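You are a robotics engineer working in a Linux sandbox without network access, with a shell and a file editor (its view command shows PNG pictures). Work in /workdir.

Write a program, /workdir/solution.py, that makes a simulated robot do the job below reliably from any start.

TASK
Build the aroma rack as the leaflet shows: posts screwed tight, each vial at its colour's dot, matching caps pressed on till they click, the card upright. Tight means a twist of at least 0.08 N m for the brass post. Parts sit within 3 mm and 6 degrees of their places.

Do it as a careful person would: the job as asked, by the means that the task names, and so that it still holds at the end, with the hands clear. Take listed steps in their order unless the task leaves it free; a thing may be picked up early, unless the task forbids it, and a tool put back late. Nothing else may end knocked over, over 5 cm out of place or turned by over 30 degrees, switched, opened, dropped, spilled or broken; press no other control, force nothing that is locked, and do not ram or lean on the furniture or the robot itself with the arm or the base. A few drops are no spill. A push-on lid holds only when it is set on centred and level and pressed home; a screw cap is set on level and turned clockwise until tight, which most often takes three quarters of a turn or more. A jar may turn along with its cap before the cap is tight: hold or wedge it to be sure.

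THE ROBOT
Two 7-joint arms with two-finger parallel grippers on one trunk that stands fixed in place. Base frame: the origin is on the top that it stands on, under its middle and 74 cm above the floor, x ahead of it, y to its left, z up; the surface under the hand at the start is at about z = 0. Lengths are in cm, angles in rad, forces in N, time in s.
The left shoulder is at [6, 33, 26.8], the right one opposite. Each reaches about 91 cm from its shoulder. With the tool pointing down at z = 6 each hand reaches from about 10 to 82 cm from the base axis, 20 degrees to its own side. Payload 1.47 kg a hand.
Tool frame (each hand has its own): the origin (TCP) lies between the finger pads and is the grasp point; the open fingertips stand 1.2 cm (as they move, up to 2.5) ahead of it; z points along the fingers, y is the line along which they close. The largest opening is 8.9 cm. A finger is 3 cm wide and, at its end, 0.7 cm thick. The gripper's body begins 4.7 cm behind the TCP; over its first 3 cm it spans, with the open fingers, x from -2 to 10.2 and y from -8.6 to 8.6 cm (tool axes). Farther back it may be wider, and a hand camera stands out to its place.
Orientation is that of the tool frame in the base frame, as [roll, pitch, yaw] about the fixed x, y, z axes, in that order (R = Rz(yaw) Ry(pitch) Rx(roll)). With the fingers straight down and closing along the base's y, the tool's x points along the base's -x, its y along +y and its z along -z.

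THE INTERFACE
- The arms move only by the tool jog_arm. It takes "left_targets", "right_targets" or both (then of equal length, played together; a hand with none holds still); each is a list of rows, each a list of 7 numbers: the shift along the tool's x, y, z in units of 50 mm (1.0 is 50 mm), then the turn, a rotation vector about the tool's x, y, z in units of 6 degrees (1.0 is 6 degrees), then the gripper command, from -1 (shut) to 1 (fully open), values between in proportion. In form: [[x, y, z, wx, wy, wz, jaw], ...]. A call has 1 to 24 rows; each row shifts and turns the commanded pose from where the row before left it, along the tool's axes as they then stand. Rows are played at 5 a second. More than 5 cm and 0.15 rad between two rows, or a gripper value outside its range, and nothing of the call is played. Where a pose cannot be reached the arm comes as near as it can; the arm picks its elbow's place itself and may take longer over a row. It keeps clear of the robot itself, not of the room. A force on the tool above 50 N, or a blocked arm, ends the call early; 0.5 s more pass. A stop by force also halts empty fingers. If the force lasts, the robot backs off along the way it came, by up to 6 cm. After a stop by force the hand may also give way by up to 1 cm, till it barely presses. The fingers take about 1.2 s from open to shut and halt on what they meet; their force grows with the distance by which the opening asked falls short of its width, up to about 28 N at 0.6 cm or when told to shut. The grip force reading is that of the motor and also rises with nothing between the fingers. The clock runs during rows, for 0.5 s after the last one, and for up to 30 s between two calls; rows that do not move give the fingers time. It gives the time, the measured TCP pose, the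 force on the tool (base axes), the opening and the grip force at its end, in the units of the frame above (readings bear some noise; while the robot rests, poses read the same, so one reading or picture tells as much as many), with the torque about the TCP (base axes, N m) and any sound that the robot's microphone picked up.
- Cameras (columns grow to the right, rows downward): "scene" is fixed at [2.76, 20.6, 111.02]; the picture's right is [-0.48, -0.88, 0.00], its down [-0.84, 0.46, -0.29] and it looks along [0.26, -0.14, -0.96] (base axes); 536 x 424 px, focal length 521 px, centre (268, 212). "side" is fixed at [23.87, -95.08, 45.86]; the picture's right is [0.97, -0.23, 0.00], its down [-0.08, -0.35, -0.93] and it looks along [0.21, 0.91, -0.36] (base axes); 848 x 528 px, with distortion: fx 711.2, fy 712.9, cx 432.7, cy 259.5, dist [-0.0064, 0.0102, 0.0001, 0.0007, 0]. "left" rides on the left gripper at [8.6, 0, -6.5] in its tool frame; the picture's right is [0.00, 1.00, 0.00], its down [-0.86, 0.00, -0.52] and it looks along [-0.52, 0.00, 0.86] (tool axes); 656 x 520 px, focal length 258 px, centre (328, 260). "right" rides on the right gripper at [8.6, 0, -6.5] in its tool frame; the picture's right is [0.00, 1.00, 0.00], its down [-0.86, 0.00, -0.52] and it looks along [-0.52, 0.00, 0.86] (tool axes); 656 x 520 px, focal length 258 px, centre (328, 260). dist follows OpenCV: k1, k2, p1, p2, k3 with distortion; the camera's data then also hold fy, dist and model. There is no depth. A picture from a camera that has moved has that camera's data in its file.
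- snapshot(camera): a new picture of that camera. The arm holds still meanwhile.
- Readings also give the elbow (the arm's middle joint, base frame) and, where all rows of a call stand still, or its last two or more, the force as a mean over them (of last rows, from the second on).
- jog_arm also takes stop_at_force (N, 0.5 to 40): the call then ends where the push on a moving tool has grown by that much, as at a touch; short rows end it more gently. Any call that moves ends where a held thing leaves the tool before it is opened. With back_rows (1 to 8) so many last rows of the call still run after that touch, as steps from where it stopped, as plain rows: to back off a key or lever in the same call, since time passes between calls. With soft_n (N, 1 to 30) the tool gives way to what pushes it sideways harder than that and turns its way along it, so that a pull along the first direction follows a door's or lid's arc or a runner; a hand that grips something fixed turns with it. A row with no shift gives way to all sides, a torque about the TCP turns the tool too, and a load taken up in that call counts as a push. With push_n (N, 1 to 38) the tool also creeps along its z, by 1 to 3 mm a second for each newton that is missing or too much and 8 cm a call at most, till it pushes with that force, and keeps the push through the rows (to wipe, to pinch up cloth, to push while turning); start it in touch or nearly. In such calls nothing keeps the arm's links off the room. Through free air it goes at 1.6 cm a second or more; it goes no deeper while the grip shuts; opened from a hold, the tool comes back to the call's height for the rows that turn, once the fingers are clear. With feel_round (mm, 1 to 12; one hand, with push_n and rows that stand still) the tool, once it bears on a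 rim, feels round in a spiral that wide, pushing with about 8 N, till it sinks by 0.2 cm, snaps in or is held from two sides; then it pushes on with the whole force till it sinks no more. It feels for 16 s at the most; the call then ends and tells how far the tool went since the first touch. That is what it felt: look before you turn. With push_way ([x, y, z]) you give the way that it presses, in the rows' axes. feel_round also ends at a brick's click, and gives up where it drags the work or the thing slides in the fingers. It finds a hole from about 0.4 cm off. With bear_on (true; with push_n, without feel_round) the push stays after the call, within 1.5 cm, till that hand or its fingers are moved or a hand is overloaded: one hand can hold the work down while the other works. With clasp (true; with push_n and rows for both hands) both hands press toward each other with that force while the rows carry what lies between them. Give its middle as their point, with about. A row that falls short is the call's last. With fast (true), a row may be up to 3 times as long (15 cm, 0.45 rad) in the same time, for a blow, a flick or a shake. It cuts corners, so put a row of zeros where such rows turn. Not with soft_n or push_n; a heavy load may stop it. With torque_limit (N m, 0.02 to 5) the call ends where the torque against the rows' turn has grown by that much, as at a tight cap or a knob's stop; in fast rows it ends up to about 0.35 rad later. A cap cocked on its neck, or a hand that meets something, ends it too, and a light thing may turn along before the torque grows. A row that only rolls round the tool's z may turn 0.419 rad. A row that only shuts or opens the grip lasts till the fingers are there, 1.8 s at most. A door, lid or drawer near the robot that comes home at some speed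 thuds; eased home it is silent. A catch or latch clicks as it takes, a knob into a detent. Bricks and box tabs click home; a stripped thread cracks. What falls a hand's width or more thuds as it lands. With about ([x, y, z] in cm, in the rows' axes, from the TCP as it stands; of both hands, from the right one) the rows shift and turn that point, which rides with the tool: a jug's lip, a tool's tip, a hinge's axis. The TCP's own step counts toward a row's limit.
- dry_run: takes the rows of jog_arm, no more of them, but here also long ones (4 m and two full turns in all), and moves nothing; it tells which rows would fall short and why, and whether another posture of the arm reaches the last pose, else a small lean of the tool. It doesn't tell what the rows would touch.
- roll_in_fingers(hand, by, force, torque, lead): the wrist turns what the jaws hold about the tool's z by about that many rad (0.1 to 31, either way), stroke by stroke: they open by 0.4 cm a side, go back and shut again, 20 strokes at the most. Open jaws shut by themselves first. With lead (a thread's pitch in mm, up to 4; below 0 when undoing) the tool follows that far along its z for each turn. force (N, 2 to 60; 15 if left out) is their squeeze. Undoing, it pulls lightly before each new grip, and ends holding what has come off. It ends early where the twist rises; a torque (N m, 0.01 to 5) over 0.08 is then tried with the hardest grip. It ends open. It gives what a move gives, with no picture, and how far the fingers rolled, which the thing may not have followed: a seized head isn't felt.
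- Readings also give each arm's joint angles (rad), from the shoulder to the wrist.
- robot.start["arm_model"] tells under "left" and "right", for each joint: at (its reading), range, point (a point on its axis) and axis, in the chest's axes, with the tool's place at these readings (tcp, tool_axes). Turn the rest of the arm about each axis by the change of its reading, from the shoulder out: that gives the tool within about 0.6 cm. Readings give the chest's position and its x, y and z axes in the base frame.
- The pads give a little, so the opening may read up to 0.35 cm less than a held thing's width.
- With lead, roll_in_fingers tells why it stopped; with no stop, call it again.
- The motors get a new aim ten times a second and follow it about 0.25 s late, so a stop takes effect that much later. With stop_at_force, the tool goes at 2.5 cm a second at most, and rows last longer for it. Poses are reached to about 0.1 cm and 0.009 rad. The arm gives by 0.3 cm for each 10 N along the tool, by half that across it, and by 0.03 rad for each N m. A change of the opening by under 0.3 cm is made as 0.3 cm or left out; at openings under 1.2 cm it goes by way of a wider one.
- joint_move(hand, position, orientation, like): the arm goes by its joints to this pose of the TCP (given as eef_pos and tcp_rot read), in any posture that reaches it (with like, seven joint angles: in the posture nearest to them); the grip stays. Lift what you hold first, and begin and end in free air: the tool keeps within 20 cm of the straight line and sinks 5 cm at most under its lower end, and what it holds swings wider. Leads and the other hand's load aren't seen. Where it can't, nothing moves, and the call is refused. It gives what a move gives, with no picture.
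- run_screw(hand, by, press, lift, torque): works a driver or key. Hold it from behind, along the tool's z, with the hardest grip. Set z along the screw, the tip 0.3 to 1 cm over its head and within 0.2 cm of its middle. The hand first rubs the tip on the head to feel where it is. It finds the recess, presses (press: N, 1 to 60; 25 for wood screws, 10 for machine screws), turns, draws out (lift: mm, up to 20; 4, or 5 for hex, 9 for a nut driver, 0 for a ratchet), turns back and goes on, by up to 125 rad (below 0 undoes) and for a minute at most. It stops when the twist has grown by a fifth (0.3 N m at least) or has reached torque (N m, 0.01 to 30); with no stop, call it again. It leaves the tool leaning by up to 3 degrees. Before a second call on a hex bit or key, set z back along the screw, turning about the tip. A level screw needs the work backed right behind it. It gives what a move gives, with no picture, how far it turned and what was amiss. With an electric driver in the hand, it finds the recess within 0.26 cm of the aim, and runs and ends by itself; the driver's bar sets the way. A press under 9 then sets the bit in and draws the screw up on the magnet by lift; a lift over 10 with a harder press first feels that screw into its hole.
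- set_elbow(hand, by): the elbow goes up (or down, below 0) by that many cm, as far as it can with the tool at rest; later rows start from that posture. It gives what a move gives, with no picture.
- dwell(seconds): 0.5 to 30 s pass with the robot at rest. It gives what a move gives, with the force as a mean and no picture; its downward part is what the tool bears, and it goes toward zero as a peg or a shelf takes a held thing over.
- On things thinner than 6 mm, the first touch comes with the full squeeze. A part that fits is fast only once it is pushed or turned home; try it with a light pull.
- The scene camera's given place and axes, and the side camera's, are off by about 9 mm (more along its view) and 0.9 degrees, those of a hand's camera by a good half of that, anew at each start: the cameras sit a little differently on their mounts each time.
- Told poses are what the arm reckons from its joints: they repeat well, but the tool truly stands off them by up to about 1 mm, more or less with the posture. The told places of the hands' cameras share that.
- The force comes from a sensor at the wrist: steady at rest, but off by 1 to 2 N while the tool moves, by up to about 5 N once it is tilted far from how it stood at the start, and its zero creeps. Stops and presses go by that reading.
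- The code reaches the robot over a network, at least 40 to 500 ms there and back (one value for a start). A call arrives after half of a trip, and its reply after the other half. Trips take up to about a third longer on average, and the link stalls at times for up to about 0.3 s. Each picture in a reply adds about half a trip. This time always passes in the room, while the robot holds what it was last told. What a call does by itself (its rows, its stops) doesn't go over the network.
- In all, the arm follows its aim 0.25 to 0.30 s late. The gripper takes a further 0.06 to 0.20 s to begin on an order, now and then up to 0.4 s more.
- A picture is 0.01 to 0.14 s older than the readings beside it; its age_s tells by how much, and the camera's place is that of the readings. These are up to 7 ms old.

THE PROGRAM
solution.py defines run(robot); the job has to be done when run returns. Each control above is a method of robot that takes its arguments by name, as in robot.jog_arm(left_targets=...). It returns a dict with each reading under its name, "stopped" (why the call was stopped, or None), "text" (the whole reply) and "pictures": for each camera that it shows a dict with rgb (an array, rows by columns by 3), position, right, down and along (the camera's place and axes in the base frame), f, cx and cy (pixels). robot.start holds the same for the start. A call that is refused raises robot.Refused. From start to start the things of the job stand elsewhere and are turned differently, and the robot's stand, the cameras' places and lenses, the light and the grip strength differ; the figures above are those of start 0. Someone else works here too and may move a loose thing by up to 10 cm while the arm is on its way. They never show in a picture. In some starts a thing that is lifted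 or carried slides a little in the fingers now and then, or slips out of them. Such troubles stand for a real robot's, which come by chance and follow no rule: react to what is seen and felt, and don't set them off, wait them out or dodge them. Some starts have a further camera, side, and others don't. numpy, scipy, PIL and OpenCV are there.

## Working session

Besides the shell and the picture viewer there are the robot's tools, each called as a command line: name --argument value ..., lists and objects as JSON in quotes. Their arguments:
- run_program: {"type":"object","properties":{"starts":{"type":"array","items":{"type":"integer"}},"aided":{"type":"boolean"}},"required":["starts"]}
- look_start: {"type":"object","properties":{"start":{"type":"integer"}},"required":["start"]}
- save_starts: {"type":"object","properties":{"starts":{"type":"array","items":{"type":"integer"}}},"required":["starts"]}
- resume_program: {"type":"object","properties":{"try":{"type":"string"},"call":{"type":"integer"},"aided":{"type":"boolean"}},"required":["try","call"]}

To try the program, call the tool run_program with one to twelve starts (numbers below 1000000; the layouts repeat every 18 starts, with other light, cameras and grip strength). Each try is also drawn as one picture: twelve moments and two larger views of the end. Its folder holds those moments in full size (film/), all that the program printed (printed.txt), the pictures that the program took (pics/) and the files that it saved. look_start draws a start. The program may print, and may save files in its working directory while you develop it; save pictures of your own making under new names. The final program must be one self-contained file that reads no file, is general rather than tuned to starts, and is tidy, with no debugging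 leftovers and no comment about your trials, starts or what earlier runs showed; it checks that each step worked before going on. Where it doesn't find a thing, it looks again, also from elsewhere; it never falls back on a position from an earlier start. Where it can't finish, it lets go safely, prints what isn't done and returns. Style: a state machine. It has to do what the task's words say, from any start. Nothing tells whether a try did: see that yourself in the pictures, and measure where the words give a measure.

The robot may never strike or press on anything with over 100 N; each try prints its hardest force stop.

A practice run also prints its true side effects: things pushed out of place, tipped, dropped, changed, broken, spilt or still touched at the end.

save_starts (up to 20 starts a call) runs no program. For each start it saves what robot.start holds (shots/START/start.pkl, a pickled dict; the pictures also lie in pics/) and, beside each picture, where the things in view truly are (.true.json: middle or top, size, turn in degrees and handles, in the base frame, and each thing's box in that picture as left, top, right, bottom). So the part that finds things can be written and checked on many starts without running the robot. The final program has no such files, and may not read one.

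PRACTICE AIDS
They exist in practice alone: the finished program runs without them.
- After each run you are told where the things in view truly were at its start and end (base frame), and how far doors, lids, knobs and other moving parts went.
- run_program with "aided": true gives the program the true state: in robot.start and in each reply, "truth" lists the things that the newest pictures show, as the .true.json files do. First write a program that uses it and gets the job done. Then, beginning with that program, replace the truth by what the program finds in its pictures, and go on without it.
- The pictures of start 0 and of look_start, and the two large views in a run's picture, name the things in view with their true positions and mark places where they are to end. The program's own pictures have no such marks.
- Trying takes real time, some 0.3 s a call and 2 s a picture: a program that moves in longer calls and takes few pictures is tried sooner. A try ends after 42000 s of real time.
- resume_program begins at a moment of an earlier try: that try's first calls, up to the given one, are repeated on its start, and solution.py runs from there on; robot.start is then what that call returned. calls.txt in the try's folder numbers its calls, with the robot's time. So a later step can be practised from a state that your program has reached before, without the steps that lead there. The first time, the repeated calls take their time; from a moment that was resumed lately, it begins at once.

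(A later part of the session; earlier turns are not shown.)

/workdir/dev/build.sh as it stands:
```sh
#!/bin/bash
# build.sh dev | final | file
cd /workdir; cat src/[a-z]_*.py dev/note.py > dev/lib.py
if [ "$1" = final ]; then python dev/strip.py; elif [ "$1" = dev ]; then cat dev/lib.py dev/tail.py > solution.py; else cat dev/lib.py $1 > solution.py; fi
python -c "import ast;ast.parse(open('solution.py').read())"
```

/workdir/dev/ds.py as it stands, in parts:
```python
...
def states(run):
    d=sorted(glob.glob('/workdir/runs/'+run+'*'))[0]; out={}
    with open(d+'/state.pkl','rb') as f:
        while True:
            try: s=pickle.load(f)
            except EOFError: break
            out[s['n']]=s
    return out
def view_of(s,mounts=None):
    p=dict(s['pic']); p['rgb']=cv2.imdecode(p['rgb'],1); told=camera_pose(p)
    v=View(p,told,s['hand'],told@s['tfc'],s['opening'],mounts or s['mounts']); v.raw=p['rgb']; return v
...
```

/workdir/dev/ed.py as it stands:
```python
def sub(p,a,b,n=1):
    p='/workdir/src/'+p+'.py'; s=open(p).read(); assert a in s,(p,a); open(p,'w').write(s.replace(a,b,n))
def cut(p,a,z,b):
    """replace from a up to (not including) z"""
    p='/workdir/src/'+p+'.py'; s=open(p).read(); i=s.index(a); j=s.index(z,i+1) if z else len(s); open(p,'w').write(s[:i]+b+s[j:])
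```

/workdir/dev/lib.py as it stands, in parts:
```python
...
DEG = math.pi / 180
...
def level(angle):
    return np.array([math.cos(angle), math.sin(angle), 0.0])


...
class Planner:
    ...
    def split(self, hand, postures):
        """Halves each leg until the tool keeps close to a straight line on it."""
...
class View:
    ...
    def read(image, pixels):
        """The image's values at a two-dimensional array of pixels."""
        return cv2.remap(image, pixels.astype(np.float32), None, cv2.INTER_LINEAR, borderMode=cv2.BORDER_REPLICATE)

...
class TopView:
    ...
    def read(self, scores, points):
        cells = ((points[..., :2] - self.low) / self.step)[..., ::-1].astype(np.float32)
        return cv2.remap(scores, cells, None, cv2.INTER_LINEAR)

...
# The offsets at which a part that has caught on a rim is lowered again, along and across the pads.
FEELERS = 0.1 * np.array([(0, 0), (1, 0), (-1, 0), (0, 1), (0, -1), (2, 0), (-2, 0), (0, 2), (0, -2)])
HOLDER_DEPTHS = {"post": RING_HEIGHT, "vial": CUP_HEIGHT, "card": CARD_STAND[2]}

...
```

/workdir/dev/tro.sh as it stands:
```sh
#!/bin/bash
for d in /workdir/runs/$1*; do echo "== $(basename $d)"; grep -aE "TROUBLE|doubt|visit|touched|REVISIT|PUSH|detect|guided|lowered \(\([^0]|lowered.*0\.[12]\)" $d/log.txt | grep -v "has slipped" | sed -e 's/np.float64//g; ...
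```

```bash
cd /workdir/dev; cat > _e.py <<'E'
from ed import *
sub('j_hands','''FEELERS = 0.1 * np.array([(0, 0), (1, 0), (-1, 0), (0, 1), (0, -1), (2, 0), (-2, 0), (0, 2), (0, -2)])
''','''FEELERS = [(0.0, 0.0)] + [radius * level((first + angle) * DEG)[:2] for radius, first in
                          ((0.1, 0), (0.2, 0), (0.2, 45), (0.3, 0)) for angle in (0, 180, 90, 270)]
''')
E
PYTHONPATH=. python _e.py; ./build.sh dev; python -c "
from lib import *
print(np.round(FEELERS,2).tolist())"; cat strip.py; cat tail.py | head -80
```

```text
[[0.0, 0.0], [0.1, 0.0], [-0.1, 0.0], [0.0, 0.1], [-0.0, -0.1], [0.2, 0.0], [-0.2, 0.0], [0.0, 0.2], [-0.0, -0.2], [0.14, 0.14], [-0.14, -0.14], [-0.14, 0.14], [0.14, -0.14], [0.3, 0.0], [-0.3, 0.0], [0.0, 0.3], [-0.0, -0.3]]
import ast, glob, re
text = ''.join(open(f).read() for f in sorted(glob.glob('/workdir/src/[a-z]_*.py')))
drop = set()
def is_note(e):
    return isinstance(e, ast.Call) and getattr(e.func, 'id', '') == 'note' or isinstance(e, ast.IfExp) and is_note(e.body)
for node in ast.walk(ast.parse(text)):
    if isinstance(node, ast.Expr) and is_note(node.value):
        drop |= set(range(node.lineno, node.end_lineno + 1))
text = ''.join(l for i, l in enumerate(text.splitlines(True), 1) if i not in drop)
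text = text.replace('except NoWay as trouble:\n                continue', 'except NoWay:\n                continue')
text = text.replace('score, frame = self.fitter.measure(', 'score, _ = self.fitter.measure(')
text = re.sub(r'\n{2,}(# -{20,}\n# [^\n]*\n# -{20,})', r'\n\n\n\1', text)
assert 'note(' not in text and 'sound(' not in text
open('/workdir/solution.py', 'w').write(text)

def run(robot):
    job = Job(Spy(robot)); TRUTH['eyes'] = job.eyes
    job.run(); note('END')
```

run_program --starts '[433,435,437,439,441,443,445,447]' --aided true

```text
start 433: the program ran to its end; ended at 1211 s after 620 calls; force stops 0; side effects: none; picture: runs/044_start433/film.png
truly, at the start (base frame, cm): aroma rack base middle [15.1, 0.4, 2.6], turned 98.0 degrees; holed rail middle [44.7, 11.6, 1.4], turned -44.0 degrees; cherry vial middle [27.1, 26.4, 5.8], turned -91.0 degrees; lemon vial middle [24.1, 33.4, 5.8], turned -91.0 degrees; mint vial middle [34.1, 26.3, 5.8], turned -91.0 degrees; violet vial middle [17.1, 33.5, 5.8], turned -91.0 degrees; pepper vial middle [31.1, 33.3, 5.8], turned -91.0 degrees; key card middle [38.5, -26.8, 5.4], turned -91.0 degrees; brass post middle [9.7, 24.0, 0.8], turned 116.0 degrees; brass post middle [9.1, -21.3, 0.8], turned -86.0 degrees; red vial cap middle [22.9, -32.0, 1.8], turned 49.0 degrees; yellow vial cap middle [26.6, -23.6, 1.8], turned -91.0 degrees; green vial cap middle [30.5, -30.7, 1.8], turned -91.0 degrees; purple vial cap middle [33.1, -23.7, 1.8], turned -91.0 degrees; black vial cap middle [17.6, -35.0, 1.8], turned 111.0 degrees; beige work board middle [29.3, 1.3, 1.6], turned -91.0 degrees
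truly, at the end (base frame, cm): aroma rack base middle [28.3, 1.6, 2.6], turned 99.0 degrees; holed rail middle [28.7, -2.5, 7.8], turned -81.0 degrees; cherry vial middle [30.0, -11.1, 7.0], turned 54.0 degrees; lemon vial middle [29.3, -6.8, 7.0], turned -158.0 degrees; mint vial middle [28.7, -2.4, 7.0], turned -139.0 degrees; violet vial middle [27.9, 1.9, 7.0], turned 174.0 degrees; pepper vial middle [27.3, 6.2, 7.0], turned 53.0 degrees; key card middle [25.7, 15.6, 7.6], turned 99.0 degrees; brass post middle [30.5, -14.9, 5.9], turned -62.0 degrees; brass post middle [26.6, 10.0, 5.9], turned -136.0 degrees; red vial cap middle [30.0, -11.1, 11.6], turned 58.0 degrees; yellow vial cap middle [29.3, -6.8, 11.6], turned 37.0 degrees; green vial cap middle [28.7, -2.4, 11.6], turned 23.0 degrees; purple vial cap middle [27.9, 1.9, 11.6], turned -51.0 degrees; black vial cap middle [27.3, 6.2, 11.6], turned 0.0 degrees
The aroma rack is built.

start 435: the program ran to its end; ended at 1255 s after 590 calls; force stops 0; side effects: none; picture: runs/044_start435/film.png
truly, at the start (base frame, cm): aroma rack base middle [20.4, 2.2, 2.6], turned -90.0 degrees; holed rail middle [33.0, -1.2, 1.4], turned 85.0 degrees; cherry vial middle [28.2, 27.2, 5.8], turned -90.0 degrees; lemon vial middle [25.2, 34.2, 5.8], turned -90.0 degrees; mint vial middle [35.2, 27.2, 5.8], turned -90.0 degrees; violet vial middle [18.2, 34.2, 5.8], turned -90.0 degrees; pepper vial middle [32.2, 34.2, 5.8], turned -90.0 degrees; key card middle [40.2, -25.8, 5.4], turned -90.0 degrees; brass post middle [12.8, 24.7, 1.1], turned -145.0 degrees; brass post middle [21.3, -19.5, 1.7], turned 150.0 degrees; red vial cap middle [25.2, -29.8, 1.8], turned -90.0 degrees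; yellow vial cap middle [26.1, -21.6, 1.8], turned -93.0 degrees; green vial cap middle [30.4, -33.8, 1.8], turned 11.0 degrees; purple vial cap middle [32.6, -26.1, 1.8], turned -67.0 degrees; black vial cap middle [18.2, -29.8, 1.8], turned -90.0 degrees; aroma rack leaflet middle [57.7, -38.0, 13.3], turned -90.0 degrees
truly, at the end (base frame, cm): aroma rack base middle [22.7, 4.2, 2.6], turned -91.0 degrees; holed rail middle [23.1, 8.3, 7.8], turned 89.0 degrees; cherry vial middle [23.2, 17.0, 7.0], turned 76.0 degrees; lemon vial middle [23.1, 12.6, 7.0], turned 90.0 degrees; mint vial middle [23.0, 8.2, 7.0], turned -105.0 degrees; violet vial middle [23.1, 3.8, 7.0], turned -37.0 degrees; pepper vial middle [23.0, -0.6, 7.0], turned -95.0 degrees; key card middle [22.8, -10.1, 7.6], turned -91.0 degrees; brass post middle [23.2, 20.8, 5.9], turned -44.0 degrees; brass post middle [22.9, -4.4, 5.9], turned -91.0 degrees; red vial cap middle [23.2, 17.0, 11.6], turned 150.0 degrees; yellow vial cap middle [23.1, 12.6, 11.6], turned -153.0 degrees; green vial cap middle [23.0, 8.2, 11.6], turned -61.0 degrees; purple vial cap middle [23.1, 3.8, 11.6], turned 156.0 degrees; black vial cap middle [23.0, -0.6, 11.6], turned -166.0 degrees
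The aroma rack is built.

start 437: the program ran to its end; ended at 1163 s after 549 calls; force stops 0; side effects: none; picture: runs/044_start437/film.png
truly, at the start (base frame, cm): aroma rack base middle [20.4, -7.8, 2.6], turned -90.0 degrees; holed rail middle [41.1, 2.6, 1.4], turned 139.0 degrees; cherry vial middle [28.2, 17.2, 5.8], turned -90.0 degrees; lemon vial middle [25.2, 24.2, 5.8], turned -90.0 degrees; mint vial middle [35.2, 17.2, 5.8], turned -90.0 degrees; violet vial middle [18.2, 24.2, 5.8], turned -90.0 degrees; pepper vial middle [32.2, 24.2, 5.8], turned -90.0 degrees; key card middle [40.2, -35.8, 5.4], turned -90.0 degrees; brass post middle [10.9, 14.3, 0.8], turned 102.0 degrees; brass post middle [21.2, -35.9, 1.7], turned -32.0 degrees; red vial cap middle [25.3, -44.1, 1.8], turned -147.0 degrees; yellow vial cap middle [27.4, -34.1, 1.8], turned 100.0 degrees; green vial cap middle [36.4, -39.8, 1.8], turned -91.0 degrees; purple vial cap middle [36.5, -34.6, 1.8], turned 64.0 degrees; black vial cap middle [18.2, -39.8, 1.8], turned -90.0 degrees; beige work board middle [30.7, -7.8, 1.6], turned -90.0 degrees
truly, at the end (base frame, cm): aroma rack base middle [20.4, -7.6, 2.6], turned -90.0 degrees; holed rail middle [20.7, -3.5, 7.8], turned 90.0 degrees; cherry vial middle [20.6, 5.2, 7.0], turned -75.0 degrees; lemon vial middle [20.7, 0.8, 7.0], turned -113.0 degrees; mint vial middle [20.6, -3.6, 7.0], turned 0.0 degrees; violet vial middle [20.7, -8.0, 7.0], turned -59.0 degrees; pepper vial middle [20.7, -12.3, 7.0], turned 121.0 degrees; key card middle [20.7, -21.9, 7.6], turned -90.0 degrees; brass post middle [20.7, -16.2, 5.9], turned -30.0 degrees; brass post middle [20.6, 9.0, 5.9], turned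 -146.0 degrees; red vial cap middle [20.6, 5.2, 11.6], turned 153.0 degrees; yellow vial cap middle [20.7, 0.8, 11.6], turned 56.0 degrees; green vial cap middle [20.6, -3.6, 11.6], turned 30.0 degrees; purple vial cap middle [20.7, -8.0, 11.6], turned -176.0 degrees; black vial cap middle [20.7, -12.3, 11.6], turned -15.0 degrees
The aroma rack is built.

start 439: the program ran to its end; ended at 1293 s after 624 calls; force stops 0; side effects: none; picture: runs/044_start439/film.png
truly, at the start (base frame, cm): aroma rack base middle [15.6, -6.8, 2.3], turned -102.0 degrees; holed rail middle [49.8, -5.2, 1.4], turned -121.0 degrees; cherry vial middle [33.2, 12.2, 5.8], turned -90.0 degrees; lemon vial middle [30.2, 19.2, 5.8], turned -90.0 degrees; mint vial middle [40.2, 12.2, 5.8], turned -90.0 degrees; violet vial middle [23.2, 19.2, 5.8], turned -90.0 degrees; pepper vial middle [37.2, 19.2, 5.8], turned -90.0 degrees; key card middle [45.2, -40.8, 5.4], turned -90.0 degrees; brass post middle [26.4, 9.0, 1.7], turned -71.0 degrees; brass post middle [17.5, -31.1, 0.8], turned -81.0 degrees; red vial cap middle [30.2, -44.8, 1.8], turned -90.0 degrees; yellow vial cap middle [34.8, -35.0, 1.8], turned 51.0 degrees; green vial cap middle [37.1, -43.0, 1.8], turned 73.0 degrees; purple vial cap middle [39.7, -37.8, 1.8], turned -90.0 degrees; black vial cap middle [9.0, -43.2, 0.9], turned 92.0 degrees; beige work board middle [35.7, -12.8, 1.6], turned -90.0 degrees
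truly, at the end (base frame, cm): aroma rack base middle [31.2, -12.1, 2.6], turned -100.0 degrees; holed rail middle [32.2, -8.1, 7.8], turned -100.0 degrees; cherry vial middle [33.7, 0.5, 7.0], turned 113.0 degrees; lemon vial middle [32.9, -3.8, 7.0], turned -114.0 degrees; mint vial middle [32.2, -8.1, 7.0], turned -85.0 degrees; violet vial middle [31.5, -12.5, 7.0], turned -85.0 degrees; pepper vial middle [30.7, -16.8, 7.0], turned -69.0 degrees; key card middle [29.0, -26.3, 7.6], turned -100.0 degrees; brass post middle [34.2, 4.2, 5.9], turned -81.0 degrees; brass post middle [30.0, -20.6, 5.9], turned -85.0 degrees; red vial cap middle [33.7, 0.5, 11.6], turned -70.0 degrees; yellow vial cap middle [32.9, -3.8, 11.6], turned -109.0 degrees; green vial cap middle [32.2, -8.1, 11.6], turned 107.0 degrees; purple vial cap middle [31.5, -12.5, 11.6], turned 35.0 degrees; black vial cap middle [30.7, -16.8, 11.6], turned -69.0 degrees
The aroma rack is built.

start 441: the program ran to its end; ended at 1310 s after 643 calls; force stops 0; side effects: none; picture: runs/044_start441/film.png
truly, at the start (base frame, cm): aroma rack base middle [20.4, 2.2, 2.6], turned -90.0 degrees; holed rail middle [46.7, 12.6, 1.4], turned 40.0 degrees; cherry vial middle [28.2, 27.2, 5.8], turned -90.0 degrees; lemon vial middle [25.2, 34.2, 5.8], turned -90.0 degrees; mint vial middle [35.2, 27.2, 5.8], turned -90.0 degrees; violet vial middle [18.2, 34.2, 5.8], turned -90.0 degrees; pepper vial middle [32.2, 34.2, 5.8], turned -90.0 degrees; key card middle [40.2, -25.8, 5.4], turned -90.0 degrees; brass post middle [12.2, 22.8, 0.8], turned 115.0 degrees; brass post middle [12.0, -19.6, 1.0], turned 138.0 degrees; red vial cap middle [25.2, -29.8, 1.8], turned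 -90.0 degrees; yellow vial cap middle [28.0, -25.4, 1.8], turned 23.0 degrees; green vial cap middle [32.3, -32.4, 1.8], turned -148.0 degrees; purple vial cap middle [34.7, -22.8, 1.8], turned -90.0 degrees; black vial cap middle [18.2, -29.8, 1.8], turned -90.0 degrees; beige work board middle [30.7, 2.2, 1.6], turned -90.0 degrees
truly, at the end (base frame, cm): aroma rack base middle [25.4, 2.2, 2.6], turned -90.0 degrees; holed rail middle [25.8, 6.1, 7.8], turned -90.0 degrees; cherry vial middle [25.6, 14.9, 7.0], turned 120.0 degrees; lemon vial middle [25.7, 10.5, 7.0], turned -120.0 degrees; mint vial middle [25.7, 6.2, 7.0], turned -45.0 degrees; violet vial middle [25.7, 1.8, 7.0], turned -30.0 degrees; pepper vial middle [25.8, -2.6, 7.0], turned 90.0 degrees; key card middle [25.8, -12.1, 7.6], turned -90.0 degrees; brass post middle [25.8, -6.4, 5.9], turned -139.0 degrees; brass post middle [25.6, 18.8, 5.9], turned 161.0 degrees; red vial cap middle [25.6, 14.9, 11.6], turned -149.0 degrees; yellow vial cap middle [25.7, 10.5, 11.6], turned 9.0 degrees; green vial cap middle [25.7, 6.2, 11.6], turned -88.0 degrees; purple vial cap middle [25.7, 1.8, 11.6], turned 0.0 degrees; black vial cap middle [25.8, -2.6, 11.6], turned -29.0 degrees
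The aroma rack is built.

start 443: the program ran to its end; ended at 1064 s after 527 calls; force stops 0; side effects: none; picture: runs/044_start443/film.png
truly, at the start (base frame, cm): aroma rack base middle [18.9, -2.1, 2.6], turned -118.0 degrees; holed rail middle [52.7, -13.8, 1.3], turned 176.0 degrees; cherry vial middle [33.2, 22.2, 5.8], turned -90.0 degrees; lemon vial middle [30.2, 29.2, 5.8], turned -90.0 degrees; mint vial middle [40.2, 22.2, 5.8], turned -90.0 degrees; violet vial middle [23.2, 29.2, 5.8], turned -90.0 degrees; pepper vial middle [37.2, 29.2, 5.8], turned -90.0 degrees; key card middle [45.2, -30.8, 5.4], turned -90.0 degrees; brass post middle [21.2, 21.8, 1.7], turned 180.0 degrees; brass post middle [27.6, -24.7, 1.7], turned -123.0 degrees; red vial cap middle [30.2, -34.8, 1.8], turned -90.0 degrees; yellow vial cap middle [34.5, -29.9, 1.8], turned -72.0 degrees; green vial cap middle [41.8, -35.1, 1.8], turned 153.0 degrees; purple vial cap middle [40.0, -26.7, 1.8], turned 163.0 degrees; black vial cap middle [25.6, -36.0, 1.8], turned -130.0 degrees; beige work board middle [35.7, -2.8, 1.6], turned -90.0 degrees
truly, at the end (base frame, cm): aroma rack base middle [29.7, -0.9, 2.6], turned -90.0 degrees; holed rail middle [30.0, 3.0, 7.8], turned 90.0 degrees; cherry vial middle [30.0, 11.9, 7.0], turned 59.0 degrees; lemon vial middle [30.0, 7.4, 7.0], turned 165.0 degrees; mint vial middle [29.9, 3.1, 7.0], turned -120.0 degrees; violet vial middle [29.9, -1.3, 7.0], turned 30.0 degrees; pepper vial middle [29.9, -5.7, 7.0], turned 30.0 degrees; key card middle [30.0, -15.1, 7.6], turned -90.0 degrees; brass post middle [29.9, -9.5, 5.9], turned 51.0 degrees; brass post middle [30.0, 15.7, 5.9], turned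 -115.0 degrees; red vial cap middle [30.0, 11.9, 11.6], turned -165.0 degrees; yellow vial cap middle [30.0, 7.4, 11.6], turned -102.0 degrees; green vial cap middle [29.9, 3.1, 11.6], turned -103.0 degrees; purple vial cap middle [29.9, -1.3, 11.6], turned -106.0 degrees; black vial cap middle [29.9, -5.7, 11.6], turned 156.0 degrees
The aroma rack is built.

start 445: the program ran to its end; ended at 1255 s after 544 calls; force stops 0; side effects: none; picture: runs/044_start445/film.png
truly, at the start (base frame, cm): aroma rack base middle [14.0, 0.3, 1.7], turned 91.0 degrees; holed rail middle [39.0, -8.5, 1.4], turned -69.0 degrees; cherry vial middle [33.2, 22.2, 5.8], turned -90.0 degrees; lemon vial middle [30.2, 29.2, 5.8], turned -90.0 degrees; mint vial middle [40.2, 22.2, 5.8], turned -90.0 degrees; violet vial middle [23.2, 29.2, 5.8], turned -90.0 degrees; pepper vial middle [37.2, 29.2, 5.8], turned -90.0 degrees; key card middle [45.2, -30.8, 5.4], turned -90.0 degrees; brass post middle [28.6, 24.2, 1.7], turned 166.0 degrees; brass post middle [23.6, -24.7, 1.7], turned -113.0 degrees; red vial cap middle [30.2, -34.8, 1.8], turned -90.0 degrees; yellow vial cap middle [34.9, -31.6, 1.8], turned 142.0 degrees; green vial cap middle [37.4, -40.3, 1.8], turned -45.0 degrees; purple vial cap middle [39.7, -27.8, 1.8], turned -90.0 degrees; black vial cap middle [25.0, -38.3, 1.8], turned -156.0 degrees; beige work board middle [35.7, -2.8, 1.6], turned -90.0 degrees
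truly, at the end (base frame, cm): aroma rack base middle [25.8, -0.6, 2.6], turned 90.0 degrees; holed rail middle [25.6, -4.5, 7.8], turned 90.0 degrees; cherry vial middle [25.5, -13.4, 7.0], turned -162.0 degrees; lemon vial middle [25.5, -9.0, 7.0], turned -75.0 degrees; mint vial middle [25.6, -4.6, 7.0], turned -136.0 degrees; violet vial middle [25.6, -0.2, 7.0], turned 135.0 degrees; pepper vial middle [25.6, 4.3, 7.0], turned 150.0 degrees; key card middle [25.6, 13.8, 7.6], turned 90.0 degrees; brass post middle [25.6, 8.0, 5.9], turned -70.0 degrees; brass post middle [25.4, -17.2, 5.9], turned 105.0 degrees; red vial cap middle [25.5, -13.4, 11.6], turned 81.0 degrees; yellow vial cap middle [25.5, -9.0, 11.6], turned 7.0 degrees; green vial cap middle [25.6, -4.6, 11.6], turned -76.0 degrees; purple vial cap middle [25.6, -0.2, 11.6], turned 180.0 degrees; black vial cap middle [25.6, 4.3, 11.6], turned 99.0 degrees
The aroma rack is built.

start 447: the program ran to its end; ended at 1290 s after 594 calls; force stops 0; side effects: none; picture: runs/044_start447/film.png
truly, at the start (base frame, cm): aroma rack base middle [21.1, 7.5, 2.6], turned 82.0 degrees; holed rail middle [47.9, 18.7, 1.4], turned -157.0 degrees; cherry vial middle [33.2, 32.2, 5.8], turned -90.0 degrees; lemon vial middle [30.2, 39.2, 5.8], turned -90.0 degrees; mint vial middle [40.2, 32.2, 5.8], turned -90.0 degrees; violet vial middle [23.2, 39.2, 5.8], turned -90.0 degrees; pepper vial middle [37.2, 39.2, 5.8], turned -90.0 degrees; key card middle [45.2, -20.8, 5.4], turned -90.0 degrees; brass post middle [18.2, 30.7, 1.4], turned -180.0 degrees; brass post middle [15.7, -13.5, 0.8], turned -34.0 degrees; red vial cap middle [30.2, -24.8, 1.8], turned -90.0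 degrees; yellow vial cap middle [34.9, -19.6, 1.8], turned 56.0 degrees; green vial cap middle [39.6, -25.2, 1.8], turned 82.0 degrees; purple vial cap middle [41.5, -16.9, 1.8], turned 104.0 degrees; black vial cap middle [24.5, -30.0, 1.8], turned -152.0 degrees; beige work board middle [35.7, 7.2, 1.6], turned -90.0 degrees
truly, at the end (base frame, cm): aroma rack base middle [25.8, 7.4, 2.6], turned 90.0 degrees; holed rail middle [25.6, 3.3, 7.8], turned 90.0 degrees; cherry vial middle [25.6, -5.4, 7.0], turned 105.0 degrees; lemon vial middle [25.5, -0.9, 7.0], turned -45.0 degrees; mint vial middle [25.6, 3.4, 7.0], turned -23.0 degrees; violet vial middle [25.5, 7.8, 7.0], turned -45.0 degrees; pepper vial middle [25.5, 12.1, 7.0], turned 106.0 degrees; key card middle [25.5, 21.7, 7.6], turned 90.0 degrees; brass post middle [25.5, -9.2, 5.9], turned -166.0 degrees; brass post middle [25.5, 16.0, 5.9], turned -153.0 degrees; red vial cap middle [25.6, -5.4, 11.6], turned 30.0 degrees; yellow vial cap middle [25.5, -0.9, 11.6], turned 146.0 degrees; green vial cap middle [25.6, 3.4, 11.6], turned 138.0 degrees; purple vial cap middle [25.5, 7.8, 11.6], turned 74.0 degrees; black vial cap middle [25.5, 12.1, 11.6], turned 136.0 degrees
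The aroma rack is built.
```

```bash
cd /workdir; for r in runs/044_*; do echo -n "$(basename $r): lowered "; awk '/PLAN card/{f=1} f&&/lowered/{n++} END{printf "%d ", n}' $r/log.txt; awk '/PLAN card/{f=1} f&&/guided/{n++} END{printf "guided %d ", n}' $r/log.txt; grep -a "inspect card" $r/log.txt | sed 's/.*| //'; done; dev/tro.sh 044 8; grep -ah "confirm card" runs/044_*/log.txt | sed 's/  */ /g' | cut -c1-110
```

```text
044_start433: lowered 1 guided 3 err [0.06 0.09 0.08] tilt 0 est 0.3
044_start435: lowered 3 guided 7 err [ 0.01 -0.06 -0.  ] tilt 0 est 0.1
044_start437: lowered 1 guided 0 err [-0.04 -0.07  0.02] tilt 0 est 0.1
044_start439: lowered 3 guided 0 err [ 0.15 -0.    0.07] tilt 0 est 0.1
044_start441: lowered 1 guided 4 err [ 0.04 -0.1   0.02] tilt 0 est 0.0
044_start443: lowered 2 guided 1 err [-0.1  -0.16  0.01] tilt 0 est 0.6
044_start445: lowered 4 guided 0 err [-0.01  0.01  0.04] tilt 0 est 0.1
044_start447: lowered 1 guided 1 err [ 0.07 -0.02  0.1 ] tilt 1 est 0.9
== 044_start433
[292 686s p81] lowered ((0.1), (0.0)) [-0.06 0.03 1.38] [-0.2 0.7 -0.8] left joints allow a turn about the tool's z of: [2.618, -3
[296 691s p82] lowered ((-0.1), (1.2246467991473533e-17)) [ 0.08 -0.07 0.06] [-0.1 0.3 0.1] left joints allow a turn about the too
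[323 736s p90] lowered ((0.1), (0.0)) [-0.01 -0.05 0.01] [0.5 0.1 0.3] right joints allow a turn about the tool's z of: [4.887, -2
[348 783s p98] lowered ((0.1), (0.0)) [ 0.02 -0.04 0.63] [ 0.4 -0.8 -0.5] right joints allow a turn about the tool's z of: [3.491,
[352 792s p99] lowered ((-0.1), (1.2246467991473533e-17)) [0.04 0.03 0.01] [ 0.5 -0.6 0.4] right joints allow a turn about the too
[594 1177s p169] guided 0.40 
[600 1184s p170] guided 0.40 
[606 1191s p171] guided 0.40 
== 044_start435
[532 1176s p151] lowered ((0.1), (0.0)) [-0.05 -0.02 1.14] [-0.1 0. 1.1] right joints allow a turn about the tool's z of: [4.538, 
[536 1181s p152] lowered ((-0.1), (1.2246467991473533e-17)) [0. 0.03 0.01] [-0.5 0.1 1.2] right joints allow a turn about the tool
[540 1186s p153] guided 0.42 
[546 1194s p154] guided 0.42 
[552 1202s p155] guided 0.42 
[558 1209s p156] guided 0.42 
[564 1217s p157] guided 0.42 
[570 1225s p158] guided 0.46 
== 044_start437
== 044_start439
[229 543s p66] TROUBLE set_down the post 2 did not stay where it was set 
[378 889s p112] lowered ((0.1), (0.0)) [-0.05 0.04 0.73] [-1.7 -1.3 -0.4] right joints allow a turn about the tool's z of: [4.363,
[382 900s p113] lowered ((-0.1), (1.2246467991473533e-17)) [-0.03 0.07 0.01] [-1.2 -1. 0.9] right joints allow a turn about the to
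[607 1268s p176] lowered ((0.1), (0.0)) [-0.02 -0.01 1.14] [-1.2 -1.2 0.4] right joints allow a turn about the tool's z of: [5.061
[611 1273s p177] lowered ((-0.1), (1.2246467991473533e-17)) [-0.04 0.05 0.04] [-1.2 -0.4 1.2] right joints allow a turn about the 
== 044_start441
[165 410s p47] detect post 2 0.78 [ 8.51 16.47 0.9 ] | err [ 0. -0.06 0.09] tilt 90 est 90.2
[217 501s p61] TROUBLE set_down the post 2 does not go down to its place 
[311 758s p86] lowered ((0.1), (0.0)) [ 0.03 -0.14 1.43] [0. 0.6 0. ] left joints allow a turn about the tool's z of: [3.142, -4.5
[315 763s p87] lowered ((-0.1), (1.2246467991473533e-17)) [0.01 0.01 0.02] [-0.3 0.5 1.3] left joints allow a turn about the tool'
[611 1266s p171] guided 0.40 
[617 1273s p172] guided 0.40 
[623 1280s p173] guided 0.40 
[629 1288s p174] guided 0.40 
== 044_start443
[237 596s p68] lowered ((0.1), (0.0)) [-0.03 0.07 1.17] [ 0.9 0.8 -0.8] left joints allow a turn about the tool's z of: [2.269, -4
[241 601s p69] lowered ((-0.1), (1.2246467991473533e-17)) [ 0.02 -0.07 0.06] [0.1 0.1 0.7] left joints allow a turn about the tool
[510 1041s p147] lowered ((0.1), (0.0)) [ 0.05 0.03 -0.08] [-0.7 0.6 1. ] right joints allow a turn about the tool's z of: [4.712,
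[514 1045s p148] guided 0.39 
== 044_start445
[522 1219s p150] lowered ((0.1), (0.0)) [-0.02 0.05 0.34] [-0.1 1.7 1. ] right joints allow a turn about the tool's z of: [0.349, 
[526 1225s p151] lowered ((-0.1), (1.2246467991473533e-17)) [ 0.02 -0.05 0.32] [-0.5 0.4 0.9] right joints allow a turn about the 
[530 1231s p152] lowered ((6.123233995736766e-18), (0.1)) [0.02 0.04 0.31] [0.1 0.4 1.1] right joints allow a turn about the tool'
== 044_start447
[100 204s p30] TROUBLE set_down the right arm : the held thing left the tool
[106 213s p32] detect post 1 0.80 [17.41 33.1 1.67] | err [0. 0.05 0.03] tilt 89 est 88.6
[345 852s p102] TROUBLE insert the left arm : the held thing left the tool
[357 870s p106] detect green vial 0.78 [38.91 22.5 0.95] | err [ 0.01 -0.01 -0. ] tilt 0 est 0.1
[581 1268s p169] guided 0.40 
[573 1142s p163] confirm card 0.76 [-0.1 -0.07 -0.01] | err [ 0.06 -0.01 0.01] tilt 0 est 0.6
[576 1148s p164] confirm card 0.70 [0.01 0.01 0. ] | err [ 0.06 -0.01 0.01] tilt 0 est 0.5
[511 1141s p145] confirm card 0.63 [0.11 0.11 0. ] | err [ 0. -0.01 0. ] tilt 0 est 0.1
[514 1147s p146] confirm card 0.59 [ 0.01 -0. -0. ] | err [ 0.01 -0.01 0. ] tilt 0 est 0.2
[520 1116s p147] confirm card 0.84 [ 0.06 -0.02 0.01] | err [-0.07 -0.06 0.01] tilt 0 est 0.2
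[523 1122s p148] confirm card 0.79 [-0.01 0. 0. ] | err [-0.08 -0.05 0.01] tilt 0 est 0.1
[586 1236s p170] confirm card 0.77 [-0.07 -0.03 0. ] | err [ 0.07 -0.04 0. ] tilt 0 est 0.3
[589 1242s p171] confirm card 0.71 [0.01 0.01 0.01] | err [ 0.07 -0.04 0.01] tilt 0 est 0.2
[590 1232s p165] confirm card 0.78 [ 0.04 -0.03 0. ] | err [-0.06 -0.11 0. ] tilt 0 est 0.5
[593 1238s p166] confirm card 0.78 [0.04 0.01 0. ] | err [-0.03 -0.1 0.01] tilt 0 est 0.3
[488 1009s p141] confirm card 0.75 [ 0.06 -0.07 0.01] | err [-0.07 -0.11 0. ] tilt 0 est 0.3
[491 1014s p142] confirm card 0.76 [-0.01 -0.01 0.01] | err [-0.07 -0.12 0.01] tilt 0 est 0.3
[500 1177s p144] confirm card 0.78 [ 0.06 -0.09 -0. ] | err [ 0.02 -0.09 -0. ] tilt 0 est 0.0
[503 1183s p145] confirm card 0.80 [ 0.01 -0.06 -0.01] | err [ 0.02 -0.16 -0.01] tilt 0 est 0.1
[560 1229s p163] confirm card 0.80 [ 0.09 -0.03 0.01] | err [ 0.05 -0.08 0.01] tilt 0 est 0.0
[563 1235s p164] confirm card 0.80 [ 0. -0.01 0. ] | err [ 0.05 -0.09 0.01] tilt 0 est 0.0
```

```bash
cd /workdir; f(){ sed -e 's/np.float64//g; s/; the commanded.*//; s/was stopped: stopped[^:]*:/:/; s/[a-z]* joints allow.*//; s/  */ /g' | cut -c1-165; }; awk '/PLAN card/{f=1} f' runs/044_start445/log.txt | f | head -22; echo; awk '/\[16[0-9] /{f=1} f' runs/044_start441/log.txt | f | head -42; echo;  awk '/PLAN card/{f=1} f&&/lean|guided/' runs/044_start435/log.txt | f
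```

```text
[497 1168s p143] PLAN card seat right 1.17 0.00 0.29 6.00 
[500 1177s p144] confirm card 0.78 [ 0.06 -0.09 -0. ] | err [ 0.02 -0.09 -0. ] tilt 0 est 0.0
[503 1183s p145] confirm card 0.80 [ 0.01 -0.06 -0.01] | err [ 0.02 -0.16 -0.01] tilt 0 est 0.1
[505 1187s p145] grip 0.25 24.30 [-0.64 0.64 0.43] 
[506 1187s p146] in hand 0.78 [0.01 0.01 0. ] [ 0.16 -0.01 0.03] 0.25 | err [-0.05 -0.16 -0.01] tilt 0 est 0.1 true in hand [0.12 0.03 3.46]
[509 1191s p147] in hand 0.82 [-0. 0. 0.03] [-0.02 -0.02 0.03] 0.25 | err [ 0.01 -0.21 -0.1 ] tilt 0 est 0.1 true in hand [0.12 0.01 3.39]
[512 1198s p148] in hand 0.90 [-0. -0.01 0.02] [ 0.03 -0. -0.05] 0.25 | err [ 0.03 0.15 -0.03] tilt 0 est 0.4 true in hand [0.12 0.02 3.51]
[512 1198s p148] confirm base 0.81 [ 0.02 -0.01 0. ] | err [ 0. 0.01 -0.55] tilt 0 est 0.2
[513 1206s p148] gauged -0.09 
[516 1209s p149] in hand 0.83 [-0. -0. 0.01] [ 0.01 -0.01 -0.02] 0.25 | err [-0.01 0.16 0.35] tilt 0 est 0.2 true in hand [ 0.16 -0.02 3.83]
[516 1209s p149] confirm base 0.58 [-0.03 0.02 0. ] | err [-0.02 0.03 -0.55] tilt 0 est 0.3
[518 1213s p149] lowered (0.0, 0.0) [0. 0.01 0.37] [-0.6 0.2 0.9] 
[519 1213s p150] in hand 0.73 [-0. -0. 0.01] [ 0.01 -0.01 -0.01] 0.25 | err [0.05 0.14 0.39] tilt 0 est 0.2 true in hand [0.09 0.04 3.87]
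[522 1219s p150] lowered ((0.1), (0.0)) [-0.02 0.05 0.34] [-0.1 1.7 1. ] 
[523 1219s p151] in hand 0.71 [-0. -0. 0.01] [ 0.01 -0.01 -0.01] 0.25 | err [0.04 0.16 0.4 ] tilt 0 est 0.3 true in hand [0.14 0.02 3.85]
[526 1225s p151] lowered ((-0.1), (1.2246467991473533e-17)) [ 0.02 -0.05 0.32] [-0.5 0.4 0.9] 
[527 1225s p152] in hand 0.75 [-0. -0. 0.01] [ 0.01 -0.01 -0.01] 0.25 | err [0.03 0.13 0.38] tilt 0 est 0.2 true in hand [0.12 0.06 3.84]
[530 1231s p152] lowered ((6.123233995736766e-18), (0.1)) [0.02 0.04 0.31] [0.1 0.4 1.1] 
[531 1231s p153] in hand 0.74 [-0. -0. 0.01] [ 0.02 -0. -0. ] 0.25 | err [-0.02 0.1 0.34] tilt 0 est 0.1 true in hand [ 0.1 -0.04 3.84]
[534 1234s p154] lean -0.61 0.82 | err [0.02 0.05 0.05] tilt 0 est 0.4
[536 1237s p155] confirm base 0.81 [-0.02 -0.08 0. ] | err [ 0.06 0.05 -0.55] tilt 0 est 0.3
[536 1237s p155] verify 0.94 [-0.04 0. -0.04] | err [-0.02 0.03 0.02] tilt 0 est 0.1

[165 410s p47] confirm post 2 0.00 [0.11 0.08 0. ] | err [ 5.25 2.28 -0.03] tilt 90 est 90.1
[165 410s p47] detect post 2 0.78 [ 8.51 16.47 0.9 ] | err [ 0. -0.06 0.09] tilt 90 est 90.2
[165 410s p47] PLAN post 2 [[-0.71 0.71 0. ] [38.7 14.14 1.69]] left 2.09 1.20 0.61 6.00 
[171 428s p48] confirm post 2 0.77 [-0.02 0.02 -0.01] | err [-0. -0.03 0.09] tilt 90 est 90.1
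[174 433s p49] confirm post 2 0.76 [ 0. -0.01 -0. ] | err [-0.01 -0.04 0.09] tilt 90 est 90.1
[176 436s p49] grip 1.57 27.40 [-0.33 0.11 0.35] 
[177 436s p50] in hand 0.78 [ 0.02 0.06 -0.01] [0.03 0.01 0.11] 1.57 | err [-0.09 -0.03 0.09] tilt 90 est 90.0 true in hand [ 0.41 -0.06 2.56]
[180 440s p51] in hand 0.87 [-0. 0. -0.] [0.01 0.05 0.02] 1.57 | err [-0.02 0. 0.1 ] tilt 90 est 90.1 true in hand [0.43 0.04 2.58]
[183 444s p52] in hand 0.77 [-0. 0. -0.] [0. 0.01 0.02] 1.57 | err [-0.05 0.01 0.12] tilt 90 est 90.2 true in hand [0.47 0.01 2.58]
[185 449s p52] lowered (0.0, 0.0) [-0.04 -0. 0.09] [-0.6 0.4 0.4] 
[188 452s p53] confirm post 2 0.83 [-0.16 0.09 0.01] | err [-0.13 0.11 -0. ] tilt 90 est 90.1
[194 463s p55] confirm post 2 0.86 [ 0. 0. -0.] | err [-0.08 0.05 0.05] tilt 90 est 90.1
[194 463s p55] PLAN post 2 [[ -0. 0. 1. ] [ 36.66 -13.86 0.9 ]] right 2.24 0.82 0.31 6.00 
[199 475s p56] confirm post 2 0.85 [ 0.05 -0.05 0. ] | err [-0.03 -0. 0.05] tilt 90 est 90.2
[202 481s p57] confirm post 2 0.79 [ 0.01 0.02 -0. ] | err [-0.03 0.01 0.05] tilt 90 est 90.3
[204 484s p57] grip 1.57 27.50 [-0.14 0.42 0.01] 
[205 484s p58] in hand 0.67 [ 0.03 -0.01 -0. ] [0.01 0.03 0.03] 1.57 | err [ 0.05 -0. 0.04] tilt 90 est 90.2 true in hand [ 0.51 -0.06 2.15]
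[208 487s p59] in hand 0.72 [ 0. -0. 0.] [ 0. 0.02 -0. ] 1.57 | err [ 0.04 -0.01 0.04] tilt 90 est 90.4 true in hand [ 0.49 -0.02 2.15]
[210 489s p59] REFUSED right from [ 1.04 0.47 0.06 1.6 -0.25 1.15 -1.15] like [ 1.26 1.16 -0.74 1.29 0.03 2.13 2.49] at [ 37.72 -12.02 9.74] other [ 1.62 0.18 -1.68 
[214 496s p60] in hand 0.76 [-0. -0. 0.01] [ 0. 0.11 -0.01] 1.57 | err [-0.03 -0.05 0.02] tilt 0 est 0.3 true in hand [ 0.5 -0. 2.15]
[215 500s p60] lowered (0.0, 0.0) [ 0.03 -0.02 0.9 ] [-0.5 0. -0.4] 
[216 500s p61] in hand 0.79 [-0.01 -0. 0. ] [ 0. 0.07 -0. ] 1.57 | err [ 0.01 -0.03 0.02] tilt 0 est 0.4 true in hand [0.49 0.06 2.17]
[217 501s p61] TROUBLE set_down the post 2 does not go down to its place 
[219 503s p61] REFUSED right from [ 1.26 1.16 -0.73 1.29 0.03 2.14 2.48] like [ 1.08 0.48 0. 1.6 -0.23 1.14 -1.16] at [36.59 16.18 15.87] other [ 1.62 0.18 -1.68 0.7
[224 512s p62] in hand 0.73 [ 0. -0. 0.] [ 0. -0.02 0. ] 1.57 | err [ 0.03 -0.08 0.03] tilt 90 est 90.2 true in hand [0.54 0. 2.1 ]
[226 517s p62] lowered (0.0, 0.0) [ 0.08 -0.03 -0.02] [-0.5 -0.2 0.3] 
[229 520s p63] confirm post 2 0.84 [ 0.06 -0.03 -0. ] | err [ 0.04 -0.02 0.04] tilt 90 est 90.3
[235 529s p65] confirm post 2 0.78 [0. 0. 0.01] | err [ 0.03 -0.03 0.04] tilt 90 est 90.1
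[235 529s p65] PLAN post 2 [[ 0. 0. 1. ] [36.69 16.12 0.9 ]] left 2.31 0.82 0.74 6.00 
[240 540s p66] confirm post 2 0.86 [ 0. 0.02 -0. ] | err [ 0.03 -0.01 0.04] tilt 90 est 90.2
[243 546s p67] confirm post 2 0.82 [-0.01 -0.01 -0. ] | err [ 0.02 -0.02 0.04] tilt 90 est 90.1
[244 548s p67] grip 1.57 27.90 [-0.04 0.34 0.02] 
[245 548s p68] in hand 0.68 [-0.01 0.03 0. ] [-0. 0.01 0.04] 1.57 | err [ 0.03 -0.04 0.03] tilt 90 est 90.2 true in hand [ 0.41 -0.03 2.09]
[248 551s p69] in hand 0.73 [-0. -0. -0.01] [0. 0.01 0. ] 1.57 | err [ 0.02 -0.07 0.04] tilt 90 est 90.2 true in hand [0.41 0.02 2.04]
[250 553s p69] REFUSED left from [-0.1 -0.53 0.6 2.72 0.55 0.74 2.42] like [-0.58 0.94 0.74 1.77 0.24 1.72 -2.43] at [38.52 17.18 9.74] other [ 1.54 0.19 -1.62 0.68 
[254 562s p70] in hand 0.70 [0. 0. 0.] [-0. 0.09 0. ] 1.57 | err [-0.02 -0.01 0.03] tilt 0 est 0.1 true in hand [0.43 0.01 2.14]
[255 566s p70] lowered (0.0, 0.0) [-0.01 -0.01 0.8 ] [-0.7 0.6 -1.7] 
[258 569s p71] confirm post 2 0.83 [-0.2 0.05 -0. ] | err [-0.11 -0.03 0. ] tilt 0 est 0.1
[258 569s p71] PLAN post 2 seat left 0.59 0.00 0.27 6.00 
[262 585s p72] confirm post 2 0.85 [ 0.1 0.02 -0. ] | err [-0.01 -0.01 0. ] tilt 0 est 0.0
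[265 590s p73] confirm post 2 0.80 [0.01 0.02 0. ] | err [0. 0.02 0. ] tilt 0 est 0.1
[267 593s p73] grip 1.60 27.70 [ 0.22 0.59 -0.09] 

[539 1184s p153] lean 2.09 0.80 | err [ 0.02 -0.03 0.02] tilt 2 est 1.8
[540 1186s p153] guided 0.42 
[544 1191s p154] lean -4.71 0.61 | err [ 0.04 -0.06 -0. ] tilt 5 est 5.0
[546 1194s p154] guided 0.42 
[550 1198s p155] lean -4.73 0.58 | err [ 0.04 -0.1 -0. ] tilt 5 est 5.0
[552 1202s p155] guided 0.42 
[556 1206s p156] lean -4.76 0.58 | err [ 0.04 -0.12 -0. ] tilt 5 est 5.1
[558 1209s p156] guided 0.42 
[562 1214s p157] lean 5.31 0.59 | err [-0.05 -0.07 0. ] tilt 5 est 5.0
[564 1217s p157] guided 0.42 
[568 1222s p158] lean 5.08 0.67 | err [-0.03 -0.01 0. ] tilt 5 est 4.8
[570 1225s p158] guided 0.46 
[574 1230s p159] lean -4.81 0.60 | err [ 0.05 -0.06 -0. ] tilt 5 est 5.1
[576 1233s p159] guided 0.23 
[580 1238s p160] lean 0.81 0.69 | err [ 0.03 -0.07 0.02] tilt 0 est 0.5
[582 1241s p161] lean 0.48 0.78 | err [ 0.05 -0.01 0.02] tilt 0 est 0.2
```

```bash
cd /workdir/dev; cat > t58.py <<'E'
from ds import *
import re,glob
rows=[]
for d in sorted(glob.glob('/workdir/runs/0[234][0-9]_*')):
    run=d.split('/')[-1]
    if run[:3] not in ('029','030','042','044'): continue
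    L=open(d+'/log.txt').read().splitlines(); S=None
    for i,l in enumerate(L):
        m=re.search(r'PLAN (\w+ \w+) \[\[\s*(\S+)\s+(\S+)\s+(\S+)\s*\]',l)
        if not m or 'base' in m.group(1): continue
        for l2 in L[i+1:i+16]:
            if 'PLAN' in l2: break
            m2=re.search(r'p(\d+)\] lowered \S+ \S+ \[\s*(\S+)\s+(\S+)\s+(\S+)\s*\] \[(.*?)\]',l2)
            if m2:
                S=S or states(run); s=S[int(m2.group(1))]
                v=view_of(s); t=v.tool
                rows.append((float(m2.group(4)),run,m.group(1),m.group(4),np.round(t[2,:3],2),m2.group(5),l.split()[-5:])); break
rows.sort(key=lambda r:-r[0])
print(len(rows))
for r in rows[:14]: print(*r)
print(np.percentile([r[0] for r in rows],[5,25,50,75,90]))
E
python t58.py; grep -a -B8 -A6 "did not stay" ../runs/044_start439/log.txt | sed -e 's/np.float64//g; s/; the commanded.*//; s/was stopped: stopped[^:]*:/:/; s/[a-z]* joints allow.*//; s/  */ /g' | cut -c1-165; sed -n 215p ../runs/044_start441/calls.txt | cut -c1-400
```

```text
144
0.9 044_start441 post 2 1. [ 0.98  0.   -0.21] -0.5  0.  -0.4 ['right', '2.24', '0.82', '0.31', '6.00']
0.8 044_start441 post 2 1. [ 0.98  0.   -0.21] -0.7  0.6 -1.7 ['left', '2.31', '0.82', '0.74', '6.00']
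0.79 044_start443 post 2 1. [ 0.98 -0.   -0.21]  1.  -0.3 -0.3 ['right', '2.24', '0.82', '0.76', '11.64']
0.68 029_start379 post 1 1. [ 0.91 -0.01 -0.42] 0.  0.1 0.  ['left', '0.94', '0.00', '0.36', '6.00']
0.65 044_start433 post 1 1. [ 0.91 -0.   -0.42]  0.2 -0.2 -0.9 ['left', '0.93', '0.00', '0.36', '6.00']
0.37 030_start405 post 1 1. [ 0.91 -0.   -0.42] -1.6  0.4  1.8 ['left', '0.98', '0.00', '0.34', '11.61']
0.35 030_start397 post 1 1. [ 0.91 -0.01 -0.42]  0.   0.  -0.3 ['left', '0.88', '0.00', '0.36', '6.00']
0.25 042_start424 post 1 0. [-0.  0. -1.] -0.2 -0.1  0.3 ['right', '1.14', '0.60', '0.27', '11.58']
0.21 029_start384 post 2 1. [ 0.98 -0.   -0.21] -0.7  0.1  2.  ['left', '2.50', '0.52', '1.37', '11.15']
0.2 042_start422 post 2 0. [-0.5   0.   -0.87] -0.8  0.3 -0.9 ['right', '2.15', '1.20', '0.67', '6.00']
0.2 044_start433 post 2 0. [-0.5  -0.   -0.87] -0.1 -0.6  0.4 ['right', '1.96', '1.20', '0.49', '6.00']
0.16 030_start405 post 1 -0. [-0.26  0.01 -0.97] -0.4  0.4  0.3 ['right', '1.50', '0.90', '0.32', '6.00']
0.16 044_start433 post 1 0. [-0.26  0.   -0.97] -0.4 -0.4  0.7 ['right', '1.50', '0.60', '0.63', '6.00']
0.16 044_start439 post 2 0. [-0. -0. -1.] -0.2  0.3  0.1 ['left', '2.74', '2.00', '0.47', '6.00']
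[-0.08  0.    0.04  0.09  0.15]
[212 518s p61] confirm post 2 0.75 [-0.03 0. -0.02] | err [0.04 0.02 0.11] tilt 90 est 89.8
[215 524s p62] confirm post 2 0.78 [-0.02 -0.01 -0. ] | err [0.02 0.02 0.12] tilt 90 est 89.8
[216 526s p62] grip 5.61 27.70 [ 0.28 0.12 -0.41] 
[217 526s p63] in hand 0.81 [-0.03 0.02 0. ] [ 0.05 -0. -0.03] 5.61 | err [ 0.01 -0.02 0.08] tilt 90 est 90.0 true in hand [ 0.98 -0.01 1.84]
[220 530s p64] in hand 0.86 [-0. -0. -0.] [-0. -0.01 0. ] 5.61 | err [ 0. -0.08 0.06] tilt 90 est 90.0 true in hand [ 0.97 -0.06 1.8 ]
[224 534s p65] in hand 0.81 [ 0. 0. -0.02] [-0.01 0. 0.01] 5.61 | err [0.07 0. 0.11] tilt 90 est 90.1 true in hand [0.94 0.04 1.85]
[226 539s p65] lowered (0.0, 0.0) [ 0.05 -0.02 0.16] [-0.2 0.3 0.1] 
[229 543s p66] confirm post 2 0.39 [ 0.19 -0.2 -0. ] | err [ 0.08 -0.19 -0.01] tilt 90 est 89.9
[229 543s p66] TROUBLE set_down the post 2 did not stay where it was set 
[235 552s p68] confirm post 2 0.84 [ 0. -0. -0.] | err [-0.04 -0.05 0.1 ] tilt 90 est 91.1
[241 559s p70] confirm post 2 0.84 [ 0. 0. -0.] | err [-0.02 -0.06 0.1 ] tilt 90 est 91.1
[241 559s p70] PLAN post 2 [[ -0. -0. 1. ] [ 39.8 -24.83 0.9 ]] left 0.78 0.00 0.33 6.00 
[244 564s p71] confirm post 2 0.85 [ 0.01 0.03 -0.04] | err [-0.03 -0.03 0.09] tilt 90 est 90.6
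[247 569s p72] confirm post 2 0.80 [ 0.01 -0. -0.01] | err [-0.02 -0.03 0.09] tilt 90 est 90.3
[248 572s p72] grip 1.60 27.80 [ 0.18 0.07 -0.08] 
215 501.3 s jog_arm
```

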